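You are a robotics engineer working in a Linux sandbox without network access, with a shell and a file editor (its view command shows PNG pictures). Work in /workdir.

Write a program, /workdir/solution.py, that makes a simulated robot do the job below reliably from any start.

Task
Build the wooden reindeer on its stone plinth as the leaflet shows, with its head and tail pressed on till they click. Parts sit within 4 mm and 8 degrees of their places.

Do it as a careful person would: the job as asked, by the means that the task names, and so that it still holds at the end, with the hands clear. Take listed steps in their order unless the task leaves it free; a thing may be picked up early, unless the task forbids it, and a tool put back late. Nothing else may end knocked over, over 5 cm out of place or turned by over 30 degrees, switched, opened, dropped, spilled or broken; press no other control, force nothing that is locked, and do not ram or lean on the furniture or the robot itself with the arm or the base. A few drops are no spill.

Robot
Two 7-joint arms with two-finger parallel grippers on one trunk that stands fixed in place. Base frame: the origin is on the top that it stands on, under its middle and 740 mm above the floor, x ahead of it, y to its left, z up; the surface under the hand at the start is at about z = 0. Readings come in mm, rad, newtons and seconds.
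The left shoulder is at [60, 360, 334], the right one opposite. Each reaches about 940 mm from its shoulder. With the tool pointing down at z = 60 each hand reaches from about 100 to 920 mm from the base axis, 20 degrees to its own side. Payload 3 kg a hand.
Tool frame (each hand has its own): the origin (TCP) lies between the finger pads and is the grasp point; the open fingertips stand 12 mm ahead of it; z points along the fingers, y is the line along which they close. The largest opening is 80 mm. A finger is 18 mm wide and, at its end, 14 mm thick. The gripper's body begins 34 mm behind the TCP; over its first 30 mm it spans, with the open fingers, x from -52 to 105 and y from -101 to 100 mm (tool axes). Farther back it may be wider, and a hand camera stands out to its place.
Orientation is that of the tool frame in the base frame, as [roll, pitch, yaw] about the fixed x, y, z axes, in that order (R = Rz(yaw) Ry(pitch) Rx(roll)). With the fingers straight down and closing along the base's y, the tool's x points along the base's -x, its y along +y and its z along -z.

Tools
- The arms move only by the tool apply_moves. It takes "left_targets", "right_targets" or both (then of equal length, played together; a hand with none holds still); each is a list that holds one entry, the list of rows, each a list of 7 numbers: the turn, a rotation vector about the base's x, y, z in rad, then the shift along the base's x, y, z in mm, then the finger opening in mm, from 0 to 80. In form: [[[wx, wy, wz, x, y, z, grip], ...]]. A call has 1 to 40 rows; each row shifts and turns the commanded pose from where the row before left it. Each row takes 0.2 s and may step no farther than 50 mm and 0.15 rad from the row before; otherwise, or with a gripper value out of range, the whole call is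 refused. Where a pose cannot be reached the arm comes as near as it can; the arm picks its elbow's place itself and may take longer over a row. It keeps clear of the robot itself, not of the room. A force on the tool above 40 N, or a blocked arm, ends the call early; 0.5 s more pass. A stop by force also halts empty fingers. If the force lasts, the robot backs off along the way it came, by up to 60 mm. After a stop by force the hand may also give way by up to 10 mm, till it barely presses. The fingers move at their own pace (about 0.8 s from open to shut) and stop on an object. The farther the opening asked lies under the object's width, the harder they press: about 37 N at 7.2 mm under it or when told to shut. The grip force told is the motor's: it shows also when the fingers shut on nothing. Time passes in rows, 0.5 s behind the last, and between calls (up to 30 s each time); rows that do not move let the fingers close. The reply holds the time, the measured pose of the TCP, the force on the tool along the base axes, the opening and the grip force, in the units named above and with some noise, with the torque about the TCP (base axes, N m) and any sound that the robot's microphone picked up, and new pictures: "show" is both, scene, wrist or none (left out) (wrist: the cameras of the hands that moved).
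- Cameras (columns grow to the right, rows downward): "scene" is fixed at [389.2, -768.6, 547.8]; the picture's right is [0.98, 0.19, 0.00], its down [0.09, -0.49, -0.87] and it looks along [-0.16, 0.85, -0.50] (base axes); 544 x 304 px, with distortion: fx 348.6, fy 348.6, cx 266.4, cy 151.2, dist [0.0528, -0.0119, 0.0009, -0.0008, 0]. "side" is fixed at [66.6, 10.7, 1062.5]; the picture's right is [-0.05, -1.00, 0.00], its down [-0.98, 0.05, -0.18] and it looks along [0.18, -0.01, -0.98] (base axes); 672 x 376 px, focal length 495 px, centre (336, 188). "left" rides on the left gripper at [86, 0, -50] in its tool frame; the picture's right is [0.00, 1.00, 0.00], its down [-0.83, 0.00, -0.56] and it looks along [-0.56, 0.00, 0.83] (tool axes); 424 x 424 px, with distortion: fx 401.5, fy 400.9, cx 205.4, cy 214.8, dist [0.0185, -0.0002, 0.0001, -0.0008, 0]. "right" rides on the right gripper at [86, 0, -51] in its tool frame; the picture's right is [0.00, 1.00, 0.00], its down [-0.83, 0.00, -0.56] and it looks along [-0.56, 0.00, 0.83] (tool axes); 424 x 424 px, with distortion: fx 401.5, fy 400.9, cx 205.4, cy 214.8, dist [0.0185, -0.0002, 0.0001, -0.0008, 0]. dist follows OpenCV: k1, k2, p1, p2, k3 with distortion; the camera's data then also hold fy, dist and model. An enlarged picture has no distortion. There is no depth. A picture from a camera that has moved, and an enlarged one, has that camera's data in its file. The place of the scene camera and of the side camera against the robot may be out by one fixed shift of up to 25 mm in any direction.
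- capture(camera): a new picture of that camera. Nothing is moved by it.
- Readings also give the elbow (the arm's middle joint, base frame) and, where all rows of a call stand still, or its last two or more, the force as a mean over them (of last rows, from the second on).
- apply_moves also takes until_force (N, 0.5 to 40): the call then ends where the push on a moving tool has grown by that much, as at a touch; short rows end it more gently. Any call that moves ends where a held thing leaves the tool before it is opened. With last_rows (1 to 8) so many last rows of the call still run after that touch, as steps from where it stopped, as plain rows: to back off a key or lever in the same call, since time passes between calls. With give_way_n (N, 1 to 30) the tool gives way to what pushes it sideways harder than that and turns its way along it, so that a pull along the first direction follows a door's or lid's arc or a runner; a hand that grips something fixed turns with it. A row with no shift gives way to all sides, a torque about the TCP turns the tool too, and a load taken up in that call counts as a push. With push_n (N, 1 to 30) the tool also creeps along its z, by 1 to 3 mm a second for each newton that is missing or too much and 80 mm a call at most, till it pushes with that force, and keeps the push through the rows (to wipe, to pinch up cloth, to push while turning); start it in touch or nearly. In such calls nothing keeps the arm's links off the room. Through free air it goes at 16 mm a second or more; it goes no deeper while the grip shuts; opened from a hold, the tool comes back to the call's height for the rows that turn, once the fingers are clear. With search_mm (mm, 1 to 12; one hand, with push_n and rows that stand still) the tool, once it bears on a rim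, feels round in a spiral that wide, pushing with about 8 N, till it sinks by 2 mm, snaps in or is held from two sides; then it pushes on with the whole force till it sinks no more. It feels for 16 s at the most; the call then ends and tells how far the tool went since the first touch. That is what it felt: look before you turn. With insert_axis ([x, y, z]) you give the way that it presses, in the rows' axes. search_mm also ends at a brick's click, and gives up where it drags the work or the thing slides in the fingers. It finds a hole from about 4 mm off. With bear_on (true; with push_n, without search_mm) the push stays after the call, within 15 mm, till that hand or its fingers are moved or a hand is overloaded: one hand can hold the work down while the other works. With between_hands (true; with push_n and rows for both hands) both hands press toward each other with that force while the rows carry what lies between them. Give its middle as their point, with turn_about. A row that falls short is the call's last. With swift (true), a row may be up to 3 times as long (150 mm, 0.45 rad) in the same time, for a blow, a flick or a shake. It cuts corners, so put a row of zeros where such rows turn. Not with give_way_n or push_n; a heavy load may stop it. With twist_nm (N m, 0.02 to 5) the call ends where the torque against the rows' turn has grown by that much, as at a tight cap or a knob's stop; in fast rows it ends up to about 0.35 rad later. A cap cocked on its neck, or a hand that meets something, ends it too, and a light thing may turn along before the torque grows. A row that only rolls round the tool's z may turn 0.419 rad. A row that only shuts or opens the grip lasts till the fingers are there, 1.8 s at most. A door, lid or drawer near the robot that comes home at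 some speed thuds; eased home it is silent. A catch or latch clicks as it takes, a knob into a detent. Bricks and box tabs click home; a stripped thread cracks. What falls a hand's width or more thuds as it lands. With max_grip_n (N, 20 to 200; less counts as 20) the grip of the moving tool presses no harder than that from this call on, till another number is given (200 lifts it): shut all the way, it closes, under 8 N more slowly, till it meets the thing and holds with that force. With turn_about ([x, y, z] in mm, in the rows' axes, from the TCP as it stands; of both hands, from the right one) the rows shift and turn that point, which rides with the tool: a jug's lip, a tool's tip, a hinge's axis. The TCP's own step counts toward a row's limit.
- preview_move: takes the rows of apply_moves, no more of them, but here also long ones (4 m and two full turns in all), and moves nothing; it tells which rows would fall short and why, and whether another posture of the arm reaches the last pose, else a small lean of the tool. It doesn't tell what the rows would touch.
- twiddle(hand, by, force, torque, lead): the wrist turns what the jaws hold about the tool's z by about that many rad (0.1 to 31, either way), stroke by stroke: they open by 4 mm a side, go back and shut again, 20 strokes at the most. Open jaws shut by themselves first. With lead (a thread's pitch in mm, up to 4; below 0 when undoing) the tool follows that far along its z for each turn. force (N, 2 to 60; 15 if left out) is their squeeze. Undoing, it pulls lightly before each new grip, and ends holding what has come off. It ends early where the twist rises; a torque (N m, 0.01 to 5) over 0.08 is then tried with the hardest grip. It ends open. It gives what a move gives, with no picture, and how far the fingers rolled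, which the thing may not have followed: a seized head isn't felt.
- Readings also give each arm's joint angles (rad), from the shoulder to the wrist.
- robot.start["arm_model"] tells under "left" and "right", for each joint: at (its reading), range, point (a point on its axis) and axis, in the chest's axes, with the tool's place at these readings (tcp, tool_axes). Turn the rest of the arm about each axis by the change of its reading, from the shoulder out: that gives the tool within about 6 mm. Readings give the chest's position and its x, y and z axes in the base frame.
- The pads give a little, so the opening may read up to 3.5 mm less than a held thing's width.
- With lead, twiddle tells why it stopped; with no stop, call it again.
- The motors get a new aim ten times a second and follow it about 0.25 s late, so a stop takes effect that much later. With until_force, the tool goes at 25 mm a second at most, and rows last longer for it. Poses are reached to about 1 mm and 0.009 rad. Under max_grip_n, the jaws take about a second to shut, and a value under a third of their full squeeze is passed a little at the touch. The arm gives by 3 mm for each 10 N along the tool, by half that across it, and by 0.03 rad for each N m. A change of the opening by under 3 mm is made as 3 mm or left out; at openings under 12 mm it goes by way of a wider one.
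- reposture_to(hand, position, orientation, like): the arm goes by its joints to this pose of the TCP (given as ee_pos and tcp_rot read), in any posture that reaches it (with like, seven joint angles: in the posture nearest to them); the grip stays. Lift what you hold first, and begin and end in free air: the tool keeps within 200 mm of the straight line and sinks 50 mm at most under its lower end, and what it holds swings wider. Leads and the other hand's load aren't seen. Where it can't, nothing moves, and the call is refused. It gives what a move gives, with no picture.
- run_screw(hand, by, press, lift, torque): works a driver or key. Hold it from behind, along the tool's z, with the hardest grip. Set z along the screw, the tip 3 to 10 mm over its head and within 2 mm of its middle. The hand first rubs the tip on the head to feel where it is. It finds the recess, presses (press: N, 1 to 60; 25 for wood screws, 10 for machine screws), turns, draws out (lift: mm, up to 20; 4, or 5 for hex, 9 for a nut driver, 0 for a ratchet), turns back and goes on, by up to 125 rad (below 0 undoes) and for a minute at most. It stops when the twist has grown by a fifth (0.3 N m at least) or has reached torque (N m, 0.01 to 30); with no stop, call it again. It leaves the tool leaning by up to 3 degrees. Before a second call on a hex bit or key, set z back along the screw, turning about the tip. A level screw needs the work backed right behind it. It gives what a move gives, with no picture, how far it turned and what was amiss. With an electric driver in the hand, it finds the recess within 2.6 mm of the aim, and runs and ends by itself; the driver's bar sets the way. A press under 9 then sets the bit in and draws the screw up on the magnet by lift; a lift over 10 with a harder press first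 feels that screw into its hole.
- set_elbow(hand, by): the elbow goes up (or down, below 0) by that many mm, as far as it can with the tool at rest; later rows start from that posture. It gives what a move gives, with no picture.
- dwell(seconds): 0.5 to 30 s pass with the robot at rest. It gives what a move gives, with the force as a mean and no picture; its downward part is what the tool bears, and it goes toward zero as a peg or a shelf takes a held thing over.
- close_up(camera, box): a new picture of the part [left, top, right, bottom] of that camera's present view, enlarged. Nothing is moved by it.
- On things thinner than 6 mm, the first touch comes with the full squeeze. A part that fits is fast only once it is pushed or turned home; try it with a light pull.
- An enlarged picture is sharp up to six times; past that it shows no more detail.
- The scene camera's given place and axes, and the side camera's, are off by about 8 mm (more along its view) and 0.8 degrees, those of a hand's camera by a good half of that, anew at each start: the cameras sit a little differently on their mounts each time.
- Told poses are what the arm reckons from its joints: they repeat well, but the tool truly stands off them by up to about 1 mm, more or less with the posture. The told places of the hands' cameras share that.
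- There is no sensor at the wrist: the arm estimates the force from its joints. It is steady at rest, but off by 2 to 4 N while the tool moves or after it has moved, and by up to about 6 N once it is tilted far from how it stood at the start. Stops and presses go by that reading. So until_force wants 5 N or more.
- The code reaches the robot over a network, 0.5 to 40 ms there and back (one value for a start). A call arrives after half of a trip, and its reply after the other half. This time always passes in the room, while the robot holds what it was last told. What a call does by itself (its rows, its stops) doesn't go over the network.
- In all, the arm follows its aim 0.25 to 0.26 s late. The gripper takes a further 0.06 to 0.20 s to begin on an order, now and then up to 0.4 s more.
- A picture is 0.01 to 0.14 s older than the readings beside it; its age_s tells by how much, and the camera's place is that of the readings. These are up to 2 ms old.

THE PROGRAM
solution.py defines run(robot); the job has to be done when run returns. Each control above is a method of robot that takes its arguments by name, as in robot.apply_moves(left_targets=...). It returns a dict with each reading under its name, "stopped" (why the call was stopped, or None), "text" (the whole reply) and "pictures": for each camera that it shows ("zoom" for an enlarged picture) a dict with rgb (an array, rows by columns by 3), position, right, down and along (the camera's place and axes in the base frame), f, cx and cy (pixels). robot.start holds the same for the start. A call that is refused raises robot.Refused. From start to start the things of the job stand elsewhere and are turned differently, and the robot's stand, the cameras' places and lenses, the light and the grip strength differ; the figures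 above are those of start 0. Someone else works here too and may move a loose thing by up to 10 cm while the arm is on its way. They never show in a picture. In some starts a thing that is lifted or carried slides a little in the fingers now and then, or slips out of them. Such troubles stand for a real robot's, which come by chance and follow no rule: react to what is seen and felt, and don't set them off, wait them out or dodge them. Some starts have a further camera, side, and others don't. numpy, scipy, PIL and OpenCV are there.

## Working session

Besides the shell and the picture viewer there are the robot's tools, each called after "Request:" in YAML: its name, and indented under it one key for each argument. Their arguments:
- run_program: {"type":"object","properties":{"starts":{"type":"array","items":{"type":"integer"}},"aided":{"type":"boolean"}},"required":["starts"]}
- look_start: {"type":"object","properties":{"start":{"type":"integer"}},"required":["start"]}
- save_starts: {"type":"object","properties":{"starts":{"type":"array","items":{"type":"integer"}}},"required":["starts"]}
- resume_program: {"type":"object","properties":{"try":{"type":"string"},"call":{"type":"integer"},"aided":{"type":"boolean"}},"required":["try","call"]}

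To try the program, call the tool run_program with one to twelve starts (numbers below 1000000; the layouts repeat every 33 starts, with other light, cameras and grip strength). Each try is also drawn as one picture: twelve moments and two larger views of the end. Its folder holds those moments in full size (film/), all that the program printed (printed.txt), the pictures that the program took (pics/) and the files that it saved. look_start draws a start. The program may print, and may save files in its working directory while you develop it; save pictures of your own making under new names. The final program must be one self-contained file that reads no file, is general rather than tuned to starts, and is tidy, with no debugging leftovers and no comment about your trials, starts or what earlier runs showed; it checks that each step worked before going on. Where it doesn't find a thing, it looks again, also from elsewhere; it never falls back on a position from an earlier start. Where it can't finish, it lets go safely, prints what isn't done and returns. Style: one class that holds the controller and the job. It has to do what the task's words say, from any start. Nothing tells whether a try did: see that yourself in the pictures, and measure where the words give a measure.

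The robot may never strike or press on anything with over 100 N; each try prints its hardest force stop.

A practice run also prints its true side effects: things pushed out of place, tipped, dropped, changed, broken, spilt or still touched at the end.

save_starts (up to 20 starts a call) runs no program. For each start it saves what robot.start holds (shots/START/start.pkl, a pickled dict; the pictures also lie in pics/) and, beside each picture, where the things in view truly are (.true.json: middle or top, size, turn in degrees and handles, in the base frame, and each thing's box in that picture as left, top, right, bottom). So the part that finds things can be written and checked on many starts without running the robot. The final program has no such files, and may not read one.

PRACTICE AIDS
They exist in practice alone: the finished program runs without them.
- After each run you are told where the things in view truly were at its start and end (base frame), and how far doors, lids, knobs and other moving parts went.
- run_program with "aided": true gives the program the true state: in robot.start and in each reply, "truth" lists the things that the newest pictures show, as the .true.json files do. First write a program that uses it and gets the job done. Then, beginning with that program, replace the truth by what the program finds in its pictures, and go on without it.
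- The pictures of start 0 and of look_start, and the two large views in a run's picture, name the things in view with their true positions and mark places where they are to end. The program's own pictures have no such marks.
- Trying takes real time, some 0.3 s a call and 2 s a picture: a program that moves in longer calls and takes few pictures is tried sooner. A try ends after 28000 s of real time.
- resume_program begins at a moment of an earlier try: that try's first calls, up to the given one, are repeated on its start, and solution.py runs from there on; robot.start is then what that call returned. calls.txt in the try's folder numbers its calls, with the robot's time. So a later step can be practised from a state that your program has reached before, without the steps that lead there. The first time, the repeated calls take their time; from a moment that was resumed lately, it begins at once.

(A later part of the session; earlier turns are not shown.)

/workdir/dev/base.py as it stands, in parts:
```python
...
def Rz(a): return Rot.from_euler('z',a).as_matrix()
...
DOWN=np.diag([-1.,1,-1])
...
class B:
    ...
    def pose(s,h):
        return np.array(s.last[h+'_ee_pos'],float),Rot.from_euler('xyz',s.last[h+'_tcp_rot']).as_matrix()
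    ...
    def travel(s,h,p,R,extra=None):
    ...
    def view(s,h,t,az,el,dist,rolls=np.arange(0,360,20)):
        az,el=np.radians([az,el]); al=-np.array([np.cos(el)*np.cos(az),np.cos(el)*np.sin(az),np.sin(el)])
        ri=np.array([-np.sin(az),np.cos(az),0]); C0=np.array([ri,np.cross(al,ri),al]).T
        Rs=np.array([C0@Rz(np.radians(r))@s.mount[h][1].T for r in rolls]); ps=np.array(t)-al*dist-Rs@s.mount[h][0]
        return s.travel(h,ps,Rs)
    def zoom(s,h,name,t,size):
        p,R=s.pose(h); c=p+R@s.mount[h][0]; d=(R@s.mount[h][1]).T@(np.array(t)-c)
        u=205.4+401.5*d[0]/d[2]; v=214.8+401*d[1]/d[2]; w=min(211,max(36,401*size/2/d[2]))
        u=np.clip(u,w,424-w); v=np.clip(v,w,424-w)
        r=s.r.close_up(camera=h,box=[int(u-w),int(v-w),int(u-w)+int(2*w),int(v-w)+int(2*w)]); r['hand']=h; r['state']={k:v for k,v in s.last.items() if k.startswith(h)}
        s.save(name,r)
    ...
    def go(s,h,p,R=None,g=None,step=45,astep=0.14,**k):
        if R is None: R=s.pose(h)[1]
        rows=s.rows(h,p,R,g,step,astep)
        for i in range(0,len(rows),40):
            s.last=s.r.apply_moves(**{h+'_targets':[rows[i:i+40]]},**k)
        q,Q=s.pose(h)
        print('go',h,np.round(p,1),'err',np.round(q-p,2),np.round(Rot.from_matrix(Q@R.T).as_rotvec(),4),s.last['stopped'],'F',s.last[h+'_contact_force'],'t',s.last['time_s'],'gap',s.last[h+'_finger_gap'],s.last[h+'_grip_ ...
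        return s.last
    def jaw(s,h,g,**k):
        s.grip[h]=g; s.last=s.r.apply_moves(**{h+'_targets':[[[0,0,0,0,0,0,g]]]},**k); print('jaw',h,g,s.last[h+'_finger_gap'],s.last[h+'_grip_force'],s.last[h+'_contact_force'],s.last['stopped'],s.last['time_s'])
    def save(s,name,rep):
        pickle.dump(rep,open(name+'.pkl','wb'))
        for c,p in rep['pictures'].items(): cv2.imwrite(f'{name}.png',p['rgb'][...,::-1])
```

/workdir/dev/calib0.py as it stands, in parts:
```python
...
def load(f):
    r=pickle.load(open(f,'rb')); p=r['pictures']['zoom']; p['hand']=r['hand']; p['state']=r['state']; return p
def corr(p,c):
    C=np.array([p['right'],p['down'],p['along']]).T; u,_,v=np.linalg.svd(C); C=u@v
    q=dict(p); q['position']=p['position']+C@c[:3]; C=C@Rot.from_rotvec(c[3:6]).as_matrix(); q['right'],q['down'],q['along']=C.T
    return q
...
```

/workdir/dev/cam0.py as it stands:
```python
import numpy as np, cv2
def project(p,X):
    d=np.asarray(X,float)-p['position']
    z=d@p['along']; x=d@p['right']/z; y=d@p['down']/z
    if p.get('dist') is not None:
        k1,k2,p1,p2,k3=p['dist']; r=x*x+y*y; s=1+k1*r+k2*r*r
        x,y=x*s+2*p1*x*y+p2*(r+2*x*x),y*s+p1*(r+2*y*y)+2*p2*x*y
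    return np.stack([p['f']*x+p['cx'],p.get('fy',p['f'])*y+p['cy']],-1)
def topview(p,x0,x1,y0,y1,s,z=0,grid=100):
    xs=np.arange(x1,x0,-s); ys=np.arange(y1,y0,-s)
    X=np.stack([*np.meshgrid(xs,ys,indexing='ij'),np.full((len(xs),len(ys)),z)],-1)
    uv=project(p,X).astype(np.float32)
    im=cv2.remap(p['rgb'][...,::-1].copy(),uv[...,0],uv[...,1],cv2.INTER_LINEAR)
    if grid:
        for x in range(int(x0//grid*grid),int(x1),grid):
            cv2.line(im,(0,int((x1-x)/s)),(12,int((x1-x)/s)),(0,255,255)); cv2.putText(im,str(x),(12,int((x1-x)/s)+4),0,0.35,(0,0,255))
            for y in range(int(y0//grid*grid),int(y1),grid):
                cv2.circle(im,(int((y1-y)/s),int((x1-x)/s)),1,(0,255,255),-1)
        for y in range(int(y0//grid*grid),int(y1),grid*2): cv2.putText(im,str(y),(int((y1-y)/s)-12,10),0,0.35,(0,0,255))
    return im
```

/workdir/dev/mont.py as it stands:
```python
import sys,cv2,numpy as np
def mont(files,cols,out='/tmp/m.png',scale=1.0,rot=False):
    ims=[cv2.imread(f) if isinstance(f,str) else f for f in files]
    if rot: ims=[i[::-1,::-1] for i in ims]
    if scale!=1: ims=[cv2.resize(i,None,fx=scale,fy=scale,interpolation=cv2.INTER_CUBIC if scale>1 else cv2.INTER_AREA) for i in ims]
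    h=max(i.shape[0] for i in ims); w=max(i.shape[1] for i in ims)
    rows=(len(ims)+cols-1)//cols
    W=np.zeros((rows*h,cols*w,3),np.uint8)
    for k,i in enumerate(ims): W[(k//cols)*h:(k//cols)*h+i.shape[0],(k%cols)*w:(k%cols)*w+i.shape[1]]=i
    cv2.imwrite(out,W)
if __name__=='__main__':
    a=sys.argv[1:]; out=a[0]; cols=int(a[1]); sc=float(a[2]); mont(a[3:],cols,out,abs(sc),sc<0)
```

View /tmp/m.png

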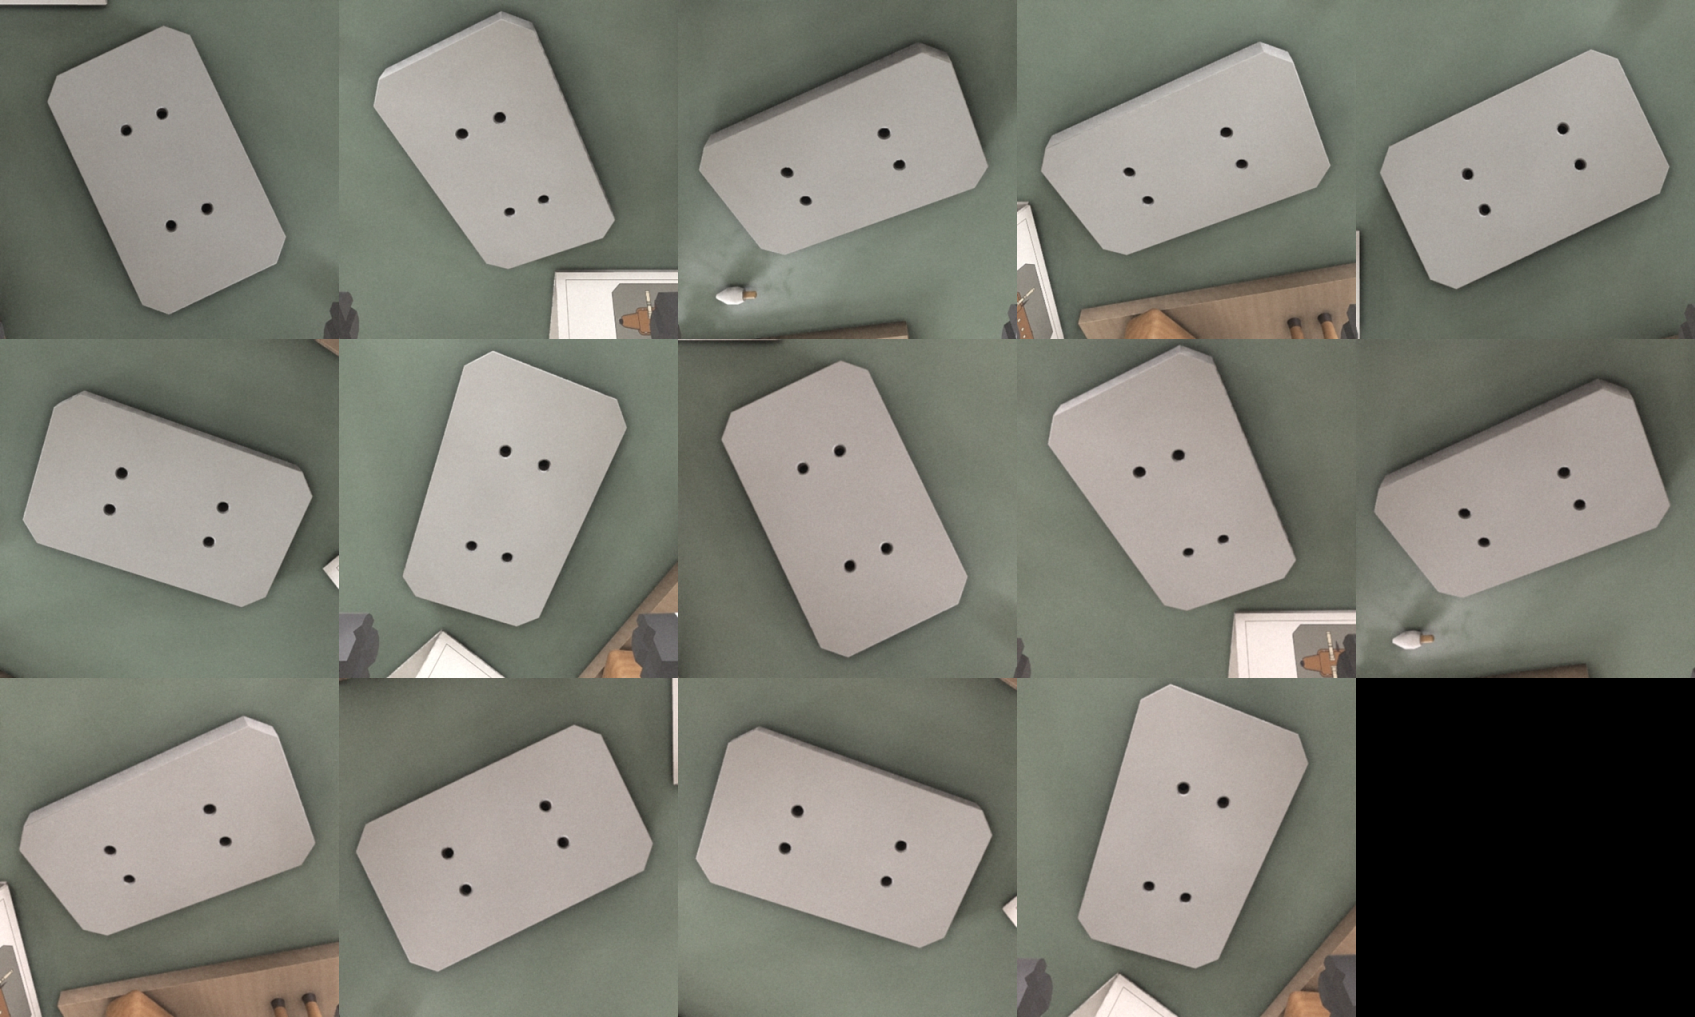

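```bash
cd /workdir; cat dev/base.py > solution.py; cat >> solution.py <<'E'
def run(robot):
    b=B(robot); b.floor=105
    park={'left':[400,400,400],'right':[400,-450,400]}
    for h in park: b.go(h,[480,park[h][1],380],DOWN)
    T=np.array([380,0,330.])
    def show(h,name,Rp,pp,size,dirs):
        # Rp,pp: part frame in tool frame
        o='left' if h=='right' else 'right'; az=90 if o=='left' else -90; el=25
        b.floor=130
        b.view(o,T,az,el,300)
        w=np.array([0,np.sign(az)*np.cos(np.radians(el)),np.sin(np.radians(el))])
        for i,d in enumerate(dirs):
            d=np.array(d,float); d/=np.linalg.norm(d)
            R0=Rot.align_vectors([w],[Rp@d])[0].as_matrix()
            Rs=np.array([Rot.from_rotvec(w*a).as_matrix()@R0 for a in np.radians(np.arange(0,360,15))])
            if b.travel(h,T-Rs@pp,Rs):
                b.zoom(o,f'{name}{i}',T,size)
                pickle.dump((b.last,Rp,pp,h),open(f'{name}{i}_hold.pkl','wb'))
        b.travel(o,park[o],DOWN)
    def job(h,name,c,yaw,gyaw,zg,gap,size,dirs,off=(0,0)):
        Rw=Rz(np.radians(yaw)); R=Rz(np.radians(gyaw))@DOWN; p=np.array([c[0],c[1],zg])+Rw@[*off,0]
        b.floor=60; b.travel(h,p+[0,0,80],R); b.jaw(h,gap); b.go(h,p,R,step=20); b.jaw(h,0,max_grip_n=40)
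        r=robot.capture(camera=h); b.save(name+'_own0',r)
        p1,R1=b.pose(h); b.go(h,p+[0,0,20],R,step=3); b.go(h,p+[0,0,120],R,step=25)
        r=robot.capture(camera=h); b.save(name+'_own1',r)
        show(h,name,R1.T@Rw,R1.T@(np.array(c)-p1),size,dirs)
        b.floor=60; b.travel(h,p+[0,0,80],R); b.go(h,p1+[0,0,25],R1,step=20); b.go(h,p1,R1,step=5,until_force=10); b.jaw(h,gap); b.go(h,p+[0,0,100],R)
    job('left','leg',[265,250,53],-76,14,80,65,125,[(1,0,0),(0,1,0),(0,0,-1),(1,0,-1)])
    job('left','body',[392,287,60],129,-51,42,70,150,[(0,1,0),(0,0,-1),(1,0,0),(0,1,-1)])
    job('right','ant',[338,-213,44],-79,11,56,30,100,[(1,0,0),(0,1,0),(0,0,-1),(1,0,-1)])
    job('right','head',[257,-317,34],-79,-79,38,60,95,[(0,1,0),(0,0,-1),(1,0,0),(-1,0,0)],off=(-10,0))
    b.travel('right',park['right'],DOWN)
    b.floor=130; b.view('right',T,-90,25,380); w=np.array([0,-np.cos(np.radians(25)),np.sin(np.radians(25))]); b.jaw('left',40)
    for i,d in enumerate([(1,0,0),(0,1,0),(0,0,1),(-1,0,0)]):
        R0=Rot.align_vectors([w],[d])[0].as_matrix()
        Rs=np.array([Rot.from_rotvec(w*a).as_matrix()@R0 for a in np.radians(np.arange(0,360,15))])
        if b.travel('left',T-Rs@[0,0,-40],Rs):
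            b.zoom('right',f'hand{i}',T,300); pickle.dump((b.last,np.eye(3),np.zeros(3),'left'),open(f'hand{i}_hold.pkl','wb'))
E
```

```text
(no output)
```

Request:
run_program:
  starts: [0]

```text
start 0: the program ran to its end; ended at 177 s after 106 calls; force stops 0; side effects: none; picture: runs/006_start0/film.png
truly, at the start (base frame, mm): stone plinth middle [387.0, 67.0, 11.0], turned -155.0 degrees; leg pair middle [265.0, 250.0, 53.0], turned -76.0 degrees; leg pair middle [248.0, 318.0, 53.0], turned -76.0 degrees; reindeer body middle [392.0, 287.0, 60.0], turned 129.0 degrees; red collar middle [217.0, -187.0, 24.0], turned 169.0 degrees; antler middle [338.0, -213.0, 44.0], turned -79.0 degrees; antler middle [349.0, -272.0, 44.0], turned -79.0 degrees; reindeer head middle [257.0, -317.0, 34.0], turned -79.0 degrees; white tail middle [281.0, -92.0, 8.0], turned -172.0 degrees; reindeer leaflet middle [615.0, 325.0, 133.0], turned -90.0 degrees; second reindeer parts board middle [340.0, -300.0, 13.0], turned -79.0 degrees; first reindeer parts board middle [326.0, 353.0, 9.0], turned -76.0 degrees
truly, at the end (base frame, mm): stone plinth middle [387.0, 67.0, 11.0], turned -155.0 degrees; leg pair middle [265.0, 250.0, 53.0], turned -76.0 degrees; leg pair middle [248.0, 318.0, 53.0], turned -76.0 degrees; reindeer body middle [393.0, 286.0, 60.0], turned 129.0 degrees; red collar middle [217.0, -187.0, 24.0], turned 169.0 degrees; antler middle [338.0, -214.0, 44.0], turned -79.0 degrees; antler middle [349.0, -272.0, 44.0], turned -79.0 degrees; reindeer head middle [256.0, -317.0, 34.0], turned -79.0 degrees; white tail middle [281.0, -92.0, 8.0], turned -172.0 degrees; second reindeer parts board middle [340.0,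 -300.0, 13.0], turned -79.0 degrees
-0.2 -0.1] [ 0.001 -0.002 -0.   ] dq [-0.01 -0.    0.01  0.    0.   -0.   -0.  ] q [ 0.19 -0.22  0.35  2.16  0.64  1.35  1.83] dt 4.7 None [1.2, -0.5, -0.4]
rep left [400. 400. 400.] err [ 0.1  0.  -0.8] [-0.002  0.002  0.004] dq [ 0.  0. -0. -0. -0. -0.  0.] q [-0.15 -0.69  0.03  2.53  0.02  1.3  -0.13] dt 1.7 None [0.1, 0.8, 1.0]
rep right [ 255. -307.  118.] err [-0.4 -0.6  0.5] [-0.     0.002  0.   ] dq [ 0.01  0.04 -0.    0.01 -0.06 -0.03  0.07] q [-1.33  0.34  1.85  2.89  2.36 -0.48 -0.5 ] dt 3.8 None [0.5, -0.3, -0.9]
go right [ 254.9 -307.7  135. ] err [ 0.3  0.4 -0.2] [-0.002 -0.     0.   ] None F [0.7, 0.4, -0.1] t 149.4 gap 0.0 18.4 J [-1.438, 0.408, 1.965, 2.887, 2.374, -0.555, -0.517]
go right [ 254.9 -307.7  110. ] err [-0.1  0.2  0.6] [ 0.    -0.001 -0.   ] None F [0.1, 0.6, 0.8] t 150.9 gap 0.0 18.3 J [-1.271, 0.314, 1.794, 2.892, 2.356, -0.438, -0.494]
jaw right 60 59.6 0.1 [0.0, 0.5, 0.8] None 152.2
go right [ 255.1 -307.2  138. ] err [ 0.31 -0.32 -0.2 ] [ 0.002 -0.001  0.   ] None F [0.1, -0.5, 0.3] t 152.9 gap 59.6 0.1 J [-1.454, 0.426, 1.983, 2.887, 2.368, -0.572, -0.513]
rep right [ 400. -450.  400.] err [0.  0.3 0.1] [-0.    -0.003  0.002] dq [ 0. -0.  0.  0.  0. -0.  0.] q [-0.17 -0.66 -0.07  2.51 -0.04  1.29 -0.22] dt 4.0 None [0.9, 0.5, -0.3]
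rep right [ 418. -252.  472.] err [ 0.2 -0.   0.3] [-0.002 -0.001  0.005] dq [ 0.01  0.   -0.   -0.   -0.    0.   -0.  ] q [ 0.07 -0.28 -0.15  2.11  0.66  1.93 -0.85] dt 1.7 None [0.0, -0.6, 0.9]
jaw left 40 40.0 0.1 [-0.1, 0.9, 0.8] None 159.7
rep left [366. -16. 296.] err [ 0.3 -0.5 -0. ] [ 0.001  0.001 -0.001] dq [-0.05  0.    0.05 -0.    0.    0.01 -0.  ] q [ 0.49 -0.13  0.23  2.35  0.69  1.04  1.81] dt 3.4 None [0.5, 3.9, 1.5]
rep left [400. -15. 299.] err [0.5 0.8 0.1] [-0.004  0.     0.002] dq [ 0.02  0.   -0.03 -0.   -0.03 -0.    0.02] q [ 0.61 -0.23  0.14  2.66 -0.72  0.06 -1.57] dt 5.3 None [2.3, 0.1, 0.9]
via -2.201593474789121
rep left [290.  47. 199.] err [ 0.1 -0.2 -0.2] [0.001 0.002 0.001] dq [ 0.05  0.   -0.05 -0.   -0.01 -0.01  0.01] q [ 0.64 -0.19  0.08  2.71  0.94  0.89 -0.59] dt 3.0 None [1.3, 4.1, 0.5]
rep left [380. -36. 347.] err [-0.4  0.2  0.3] [ 0.001  0.002 -0.   ] dq [ 0.04 -0.   -0.04  0.    0.   -0.    0.  ] q [0.28 0.05 0.26 2.65 2.23 1.74 0.11] dt 2.4 None [2.6, 5.4, 2.5]
rep left [373. -17. 294.] err [-0.2 -0.3  0.1] [ 0.     0.    -0.005] dq [-0.01 -0.    0.01 -0.    0.    0.   -0.  ] q [ 0.53 -0.19  0.24  2.44  0.67  0.83 -1.29] dt 3.0 None [0.5, 3.5, -0.3]
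```

```bash
cd /workdir/runs/006_start0; grep -E "^jaw|REF|no |^go" printed.txt | cut -c1-170 | sed -n 3,50p;  ls *.png | tr '\n' ' '; python3 ../../dev/mont.py /tmp/m.png 4 1 leg?.png body?.png ant?.png head?.png; python3 ../../dev/mont.py /tmp/m2.png 4 1 hand?.png *_own1.png
```

```text
no posture left
jaw left 65 65.0 0.0 [0.7, 1.3, 0.5] None 4.7
go left [265. 250.  80.] err [42.6 29.  59. ] [ 0.001 -0.002 -0.051] None F [0.6, 2.3, 1.3] t 9.2 gap 65.0 0.1 J [-0.651, -1.368, 1.456, 3.033, 1.435, 1.381, -0.347]
jaw left 0 0.0 28.3 [0.8, 2.2, 1.2] None 10.6
go left [265. 250. 100.] err [42.7 29.  38.9] [ 0.001 -0.002 -0.051] None F [0.8, 2.2, 1.3] t 15.7 gap 0.0 28.7 J [-0.651, -1.368, 1.456, 3.033, 1.435, 1.381, -0.347]
go left [265. 250. 200.] err [ 42.7  29.  -61.1] [ 0.001 -0.002 -0.051] None F [0.6, 2.3, 1.3] t 16.6 gap 0.0 28.0 J [-0.651, -1.368, 1.456, 3.033, 1.435, 1.381, -0.347]
no posture left
go left [307.7 279.  163.9] err [0.9 1.1 0.3] [-0.003 -0.005 -0.   ] None F [0.2, 0.3, 0.4] t 40.3 gap 0.0 28.7 J [-0.618, -1.312, 1.309, 3.033, 1.286, 1.34, -0.318]
go left [307.7 279.  138.9] err [-0.2 -0.4  1. ] [0.005 0.001 0.   ] None F [0.2, 1.6, 1.0] t 42.0 gap 0.0 28.3 J [-0.642, -1.342, 1.443, 3.032, 1.415, 1.356, -0.337]
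jaw left 65 64.7 0.1 [0.2, 1.7, 0.9] None 43.3
go left [265. 250. 180.] err [ 42.4  28.6 -40.1] [ 0.005  0.001 -0.051] None F [0.3, 1.6, 0.9] t 44.0 gap 64.7 0.0 J [-0.642, -1.342, 1.443, 3.032, 1.415, 1.356, -0.337]
jaw left 70 69.7 0.2 [1.6, 0.8, 0.5] None 49.7
go left [392. 287.  42.] err [ 0.5 -0.6  0.4] [0.003 0.    0.002] None F [0.7, 1.1, 1.3] t 51.0 gap 69.7 0.2 J [0.201, 0.202, 0.005, 2.871, -0.047, 0.07, -0.635]
jaw left 0 42.0 37.3 [0.5, 1.1, 1.1] None 52.6
go left [392. 287.  62.] err [-0.1  0.   0.4] [-0.006 -0.003  0.002] None F [0.0, 1.0, -1.9] t 54.5 gap 42.0 36.8 J [0.164, 0.113, 0.049, 2.894, 0.003, 0.131, -0.679]
go left [392. 287. 162.] err [-1.2  0.5 -0.2] [ 0.001 -0.001  0.002] None F [1.0, 1.1, -1.1] t 55.9 gap 42.0 37.1 J [0.168, -0.295, 0.056, 2.913, 0.03, 0.524, -0.693]
go left [392.4 286.4  67. ] err [ 0.2  0.6 -0.1] [-0.001  0.001  0.003] None F [0.1, 1.6, -0.2] t 74.5 gap 42.0 36.9 J [0.258, 0.096, -0.037, 2.892, 0.019, 0.155, -0.684]
go left [392.4 286.4  42. ] err [ 0.8 -0.5  0.4] [ 0.001 -0.004 -0.004] None F [-0.1, 1.5, 0.0] t 76.0 gap 42.0 36.9 J [0.223, 0.204, -0.01, 2.871, -0.038, 0.063, -0.642]
jaw left 70 70.0 0.0 [0.0, 1.5, 1.4] None 77.1
go left [392. 287. 142.] err [-0.7  1.  -0.3] [-0.     0.    -0.004] None F [0.7, 2.2, 0.1] t 78.2 gap 70.0 0.1 J [0.208, -0.218, 0.007, 2.918, 0.002, 0.443, -0.679]
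jaw right 30 30.2 0.1 [0.5, -0.2, 0.3] None 82.0
go right [ 338. -213.   56.] err [ 0.4 -0.1  0.3] [-0.002  0.003  0.006] None F [0.8, -0.1, 1.5] t 84.0 gap 30.2 0.0 J [-1.78, -0.164, 2.477, 2.909, 0.759, 0.147, -0.248]
jaw right 0 5.9 37.4 [-0.8, 0.4, 1.0] None 85.1
go right [ 338. -213.   76.] err [-0.1 -0.3 -0.7] [ 0.001  0.003 -0.003] None F [-0.7, 0.2, -0.1] t 87.0 gap 5.9 36.9 J [-1.314, -0.054, 1.892, 2.965, 0.319, 0.171, 0.073
go right [ 338. -213.  176.] err [-0.3  0.7  0.3] [-0.003 -0.003 -0.002] None F [0.8, -0.2, -0.9] t 89.0 gap 5.9 36.7 J [-0.269, -0.62, 0.934, 2.932, 0.74, 0.756, -0.211]
REFUSED right [388.489  -8.498 328.503] [ 0.078  0.273  0.286  2.207  1.285  1.874 -2.957] it found no way there; nothing moved
go right [ 338.1 -213.3   81.1] err [1.1 0.7 0.6] [ 0.001  0.    -0.   ] None F [0.8, -0.3, -0.2] t 107.3 gap 5.9 37.1 J [-0.894, -0.086, 1.508, 2.958, 0.452, 0.209, -0.0
go right [ 338.1 -213.3   56.1] err [0.3 0.  0.2] [-0.001  0.003  0.   ] stopped in row 6 (right hand): the force on the tool changed by as much as was asked; the command
jaw right 30 29.9 0.0 [1.3, -0.7, 0.4] None 110.3
go right [ 338. -213.  156.] err [-1.1  0.   0.1] [ 0.001 -0.002  0.007] None F [-0.4, -1.5, -2.6] t 112.5 gap 29.9 0.0 J [-0.518, -0.784, 1.251, 2.906, 1.056, 0.878, -0.
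jaw right 60 60.0 0.0 [-0.4, 1.1, 0.3] None 119.4
go right [ 255.1 -307.2   38. ] err [-0.19 -0.52 72.1 ] [ 0.003 -0.     0.   ] None F [-0.3, -0.7, -0.7] t 120.1 gap 60.0 0.0 J [-1.307, -0.129, 1.428, 2.82, -2.765, -0.3
jaw right 0 0.0 17.9 [-0.1, -0.8, -0.6] None 121.4
go right [ 255.1 -307.2   58. ] err [ 0.01 -0.22 50.9 ] [ 0.002 -0.     0.   ] None F [0.7, 0.0, -0.8] t 125.5 gap 0.0 18.3 J [-1.335, -0.129, 1.456, 2.82, -2.763, -0.358
go right [ 255.1 -307.2  158. ] err [-0.39  0.08  0.4 ] [ 0.002 -0.001  0.   ] None F [0.2, 0.4, -0.8] t 126.5 gap 0.0 18.0 J [-0.853, -0.335, 0.916, 2.836, -2.635, -0.57
go right [ 254.9 -307.7  135. ] err [ 0.3  0.4 -0.2] [-0.002 -0.     0.   ] None F [0.7, 0.4, -0.1] t 149.4 gap 0.0 18.4 J [-1.438, 0.408, 1.965, 2.887, 2.374, -0.555, -0
go right [ 254.9 -307.7  110. ] err [-0.1  0.2  0.6] [ 0.    -0.001 -0.   ] None F [0.1, 0.6, 0.8] t 150.9 gap 0.0 18.3 J [-1.271, 0.314, 1.794, 2.892, 2.356, -0.438, -0.
jaw right 60 59.6 0.1 [0.0, 0.5, 0.8] None 152.2
go right [ 255.1 -307.2  138. ] err [ 0.31 -0.32 -0.2 ] [ 0.002 -0.001  0.   ] None F [0.1, -0.5, 0.3] t 152.9 gap 59.6 0.1 J [-1.454, 0.426, 1.983, 2.887, 2.368, -0.572,
jaw left 40 40.0 0.1 [-0.1, 0.9, 0.8] None 159.7
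ant0.png ant1.png ant2.png ant_own0.png ant_own1.png body0.png body1.png body2.png body3.png body_own0.png body_own1.png film.png hand0.png hand1.png hand2.png hand3.png head0.png head1.png head2.png head3.png head_own0.png head_own1.png leg0.png leg1.png leg2.png leg3.png leg_own0.png leg_own1.png 
```

View /tmp/m.png

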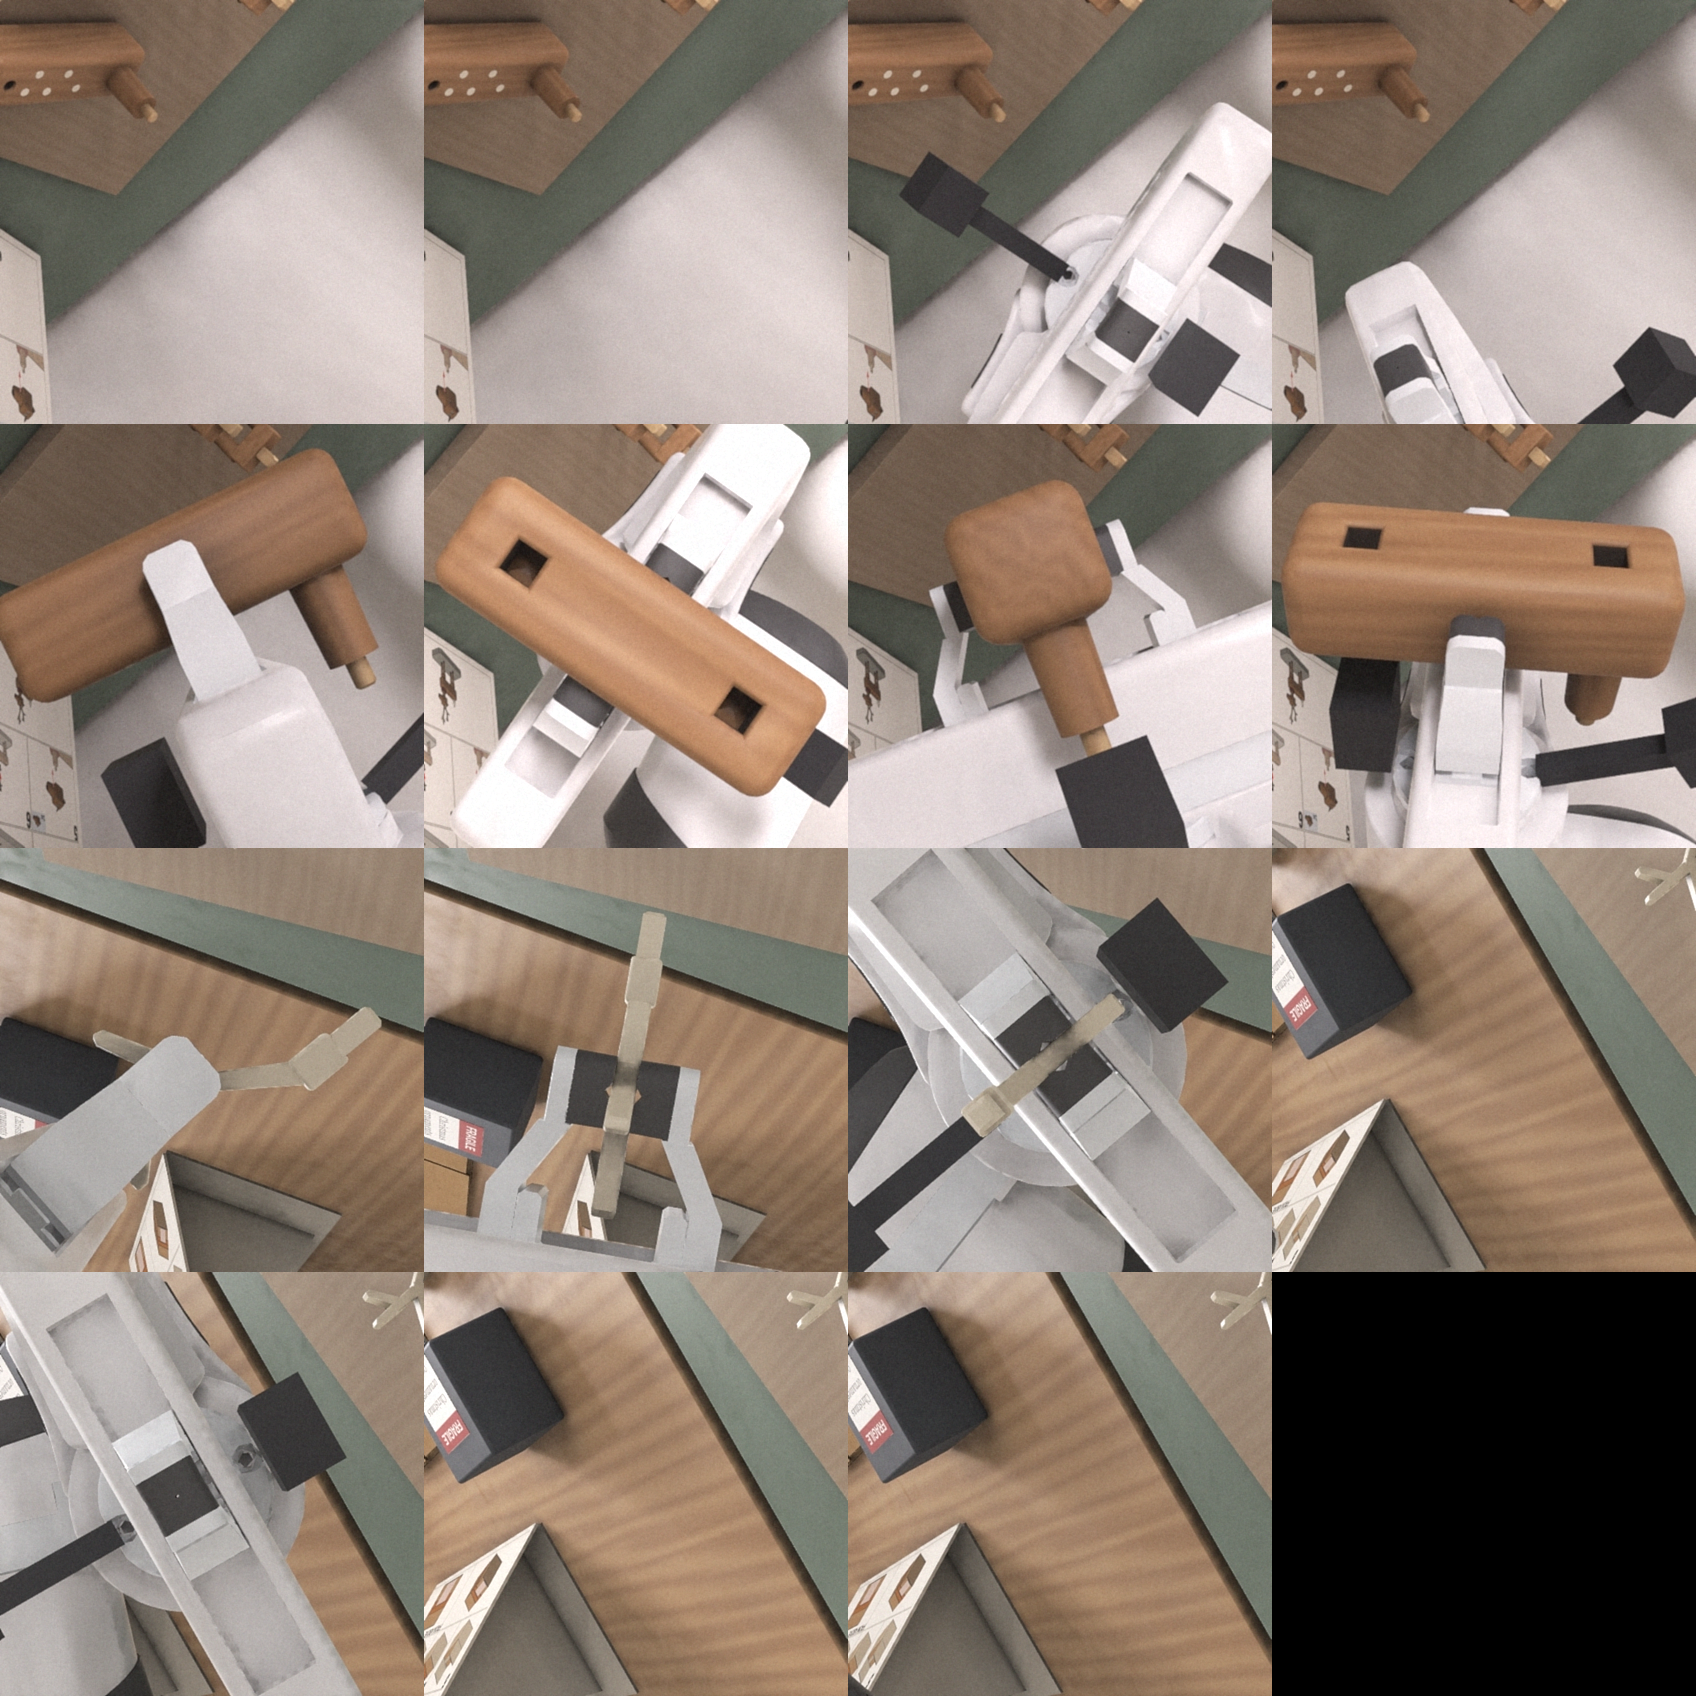

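View /tmp/m2.png

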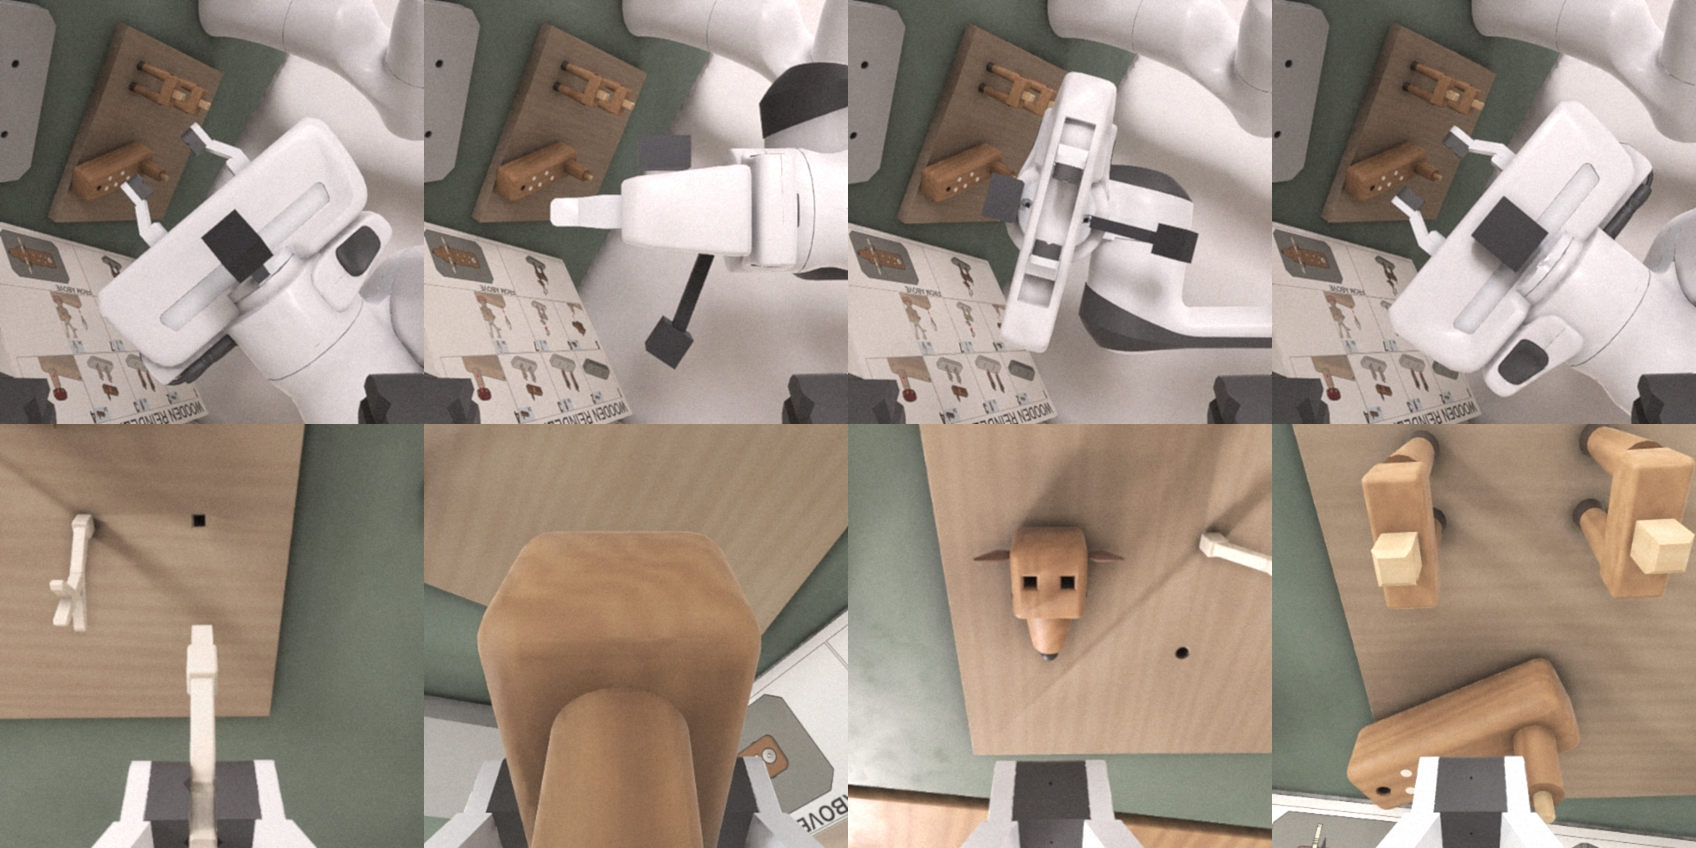

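```bash
cd /workdir/dev; cat > ortho.py <<'E'
import pickle,numpy as np,cv2
from calib0 import load,corr
from cam0 import project
from scipy.spatial.transform import Rotation as Rot
cal=pickle.load(open('cal0.pkl','rb'))
def Rz(d): return Rot.from_euler('z',d,degrees=True).as_matrix()
def ortho(f,R,o,ax,rng,s,lvl=0,size=None):
    p=load(f); p=corr(p,cal[p['hand']])
    (a0,a1),(b0,b1)=rng; A=np.arange(a0,a1,1/s); Bv=np.arange(b1,b0,-1/s)
    X=np.zeros((len(Bv),len(A),3)); X[...,ax[0]]=A; X[...,ax[1]]=Bv[:,None]; X[...,3-sum(ax)]=lvl
    uv=project(p,X@R.T+o).astype(np.float32)
    im=cv2.remap(p['rgb'][...,::-1].copy(),uv[...,0],uv[...,1],cv2.INTER_CUBIC); ov=im.copy()
    for a in range(int(np.ceil(a0/10))*10,a1,10):
        cv2.line(ov,(int((a-a0)*s),0),(int((a-a0)*s),9999),(255,255,0)); cv2.putText(im,str(a),(int((a-a0)*s)+1,10),0,0.4,(255,0,0))
    for b in range(int(np.ceil(b0/10))*10,b1,10):
        cv2.line(ov,(0,int((b1-b)*s)),(9999,int((b1-b)*s)),(255,255,0)); cv2.putText(im,str(b),(0,int((b1-b)*s)-1),0,0.4,(255,0,0))
    return cv2.addWeighted(im,0.75,ov,0.25,0)
def held(f):
    last,Rp,pp,h=pickle.load(open(f.replace('.pkl','_hold.pkl'),'rb'))
    R=Rot.from_euler('xyz',last[h+'_tcp_rot']).as_matrix(); return R@Rp,R@pp+last[h+'_ee_pos']
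if __name__=='__main__':
    from mont import mont
    A='../runs/005_start0/'; Bd='../runs/006_start0/'
    ims=[ortho(A+'head0.pkl',Rz(-79),[257,-317,18],(0,1),((-42,42),(-42,42)),6,30),
    ortho(A+'head1.pkl',Rz(-79),[257,-317,18],(0,2),((-42,42),(-26,58)),6,0),
    ortho(A+'head2.pkl',Rz(-79),[257,-317,18],(1,2),((-42,42),(-26,58)),6,-25),
    ortho(A+'ant0.pkl',Rz(-79),[338,-213,18],(1,2),((-42,42),(-10,74)),6,0),
    ortho(Bd+'ant0.pkl',*held(Bd+'ant0.pkl'),(1,2),((-42,42),(-44,40)),6,0),
    ortho(Bd+'ant1.pkl',*held(Bd+'ant1.pkl'),(0,2),((-42,42),(-44,40)),6,-10),
    ortho(A+'leg0.pkl',Rz(-76),[265,250,18],(1,2),((-50,50),(-10,90)),5,0),
    ortho(A+'col0.pkl',Rz(169),[217,-187,18],(0,1),((-21,21),(-21,21)),12,12),
    ortho(A+'tail0.pkl',Rz(-172),[281,-92,8],(0,1),((-21,21),(-21,21)),12,0)]
    mont(ims,3)
    ims=[ortho(A+'body0.pkl',Rz(129),[392,287,18],(0,1),((-70,70),(-30,30)),6,40),
    ortho(Bd+'body1.pkl',*held(Bd+'body1.pkl'),(0,1),((-70,70),(-30,30)),6,-42),
    ortho(Bd+'body0.pkl',*held(Bd+'body0.pkl'),(0,2),((-70,70),(-47,47)),6,0),
    ortho(Bd+'hand1.pkl',*held(Bd+'hand1.pkl'),(2,0),((-190,20),(-70,120)),3,0),
    ortho(Bd+'hand0.pkl',*held(Bd+'hand0.pkl'),(1,2),((-130,130),(-170,20)),3,0),
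    ortho(A+'pl0.pkl',Rz(-154.45),[386.3,66.6,22],(0,1),((-105,105),(-65,65)),4,0)]
    mont(ims,2,'/tmp/m2.png')
E
python3 ortho.py
```

```text
(no output)
```

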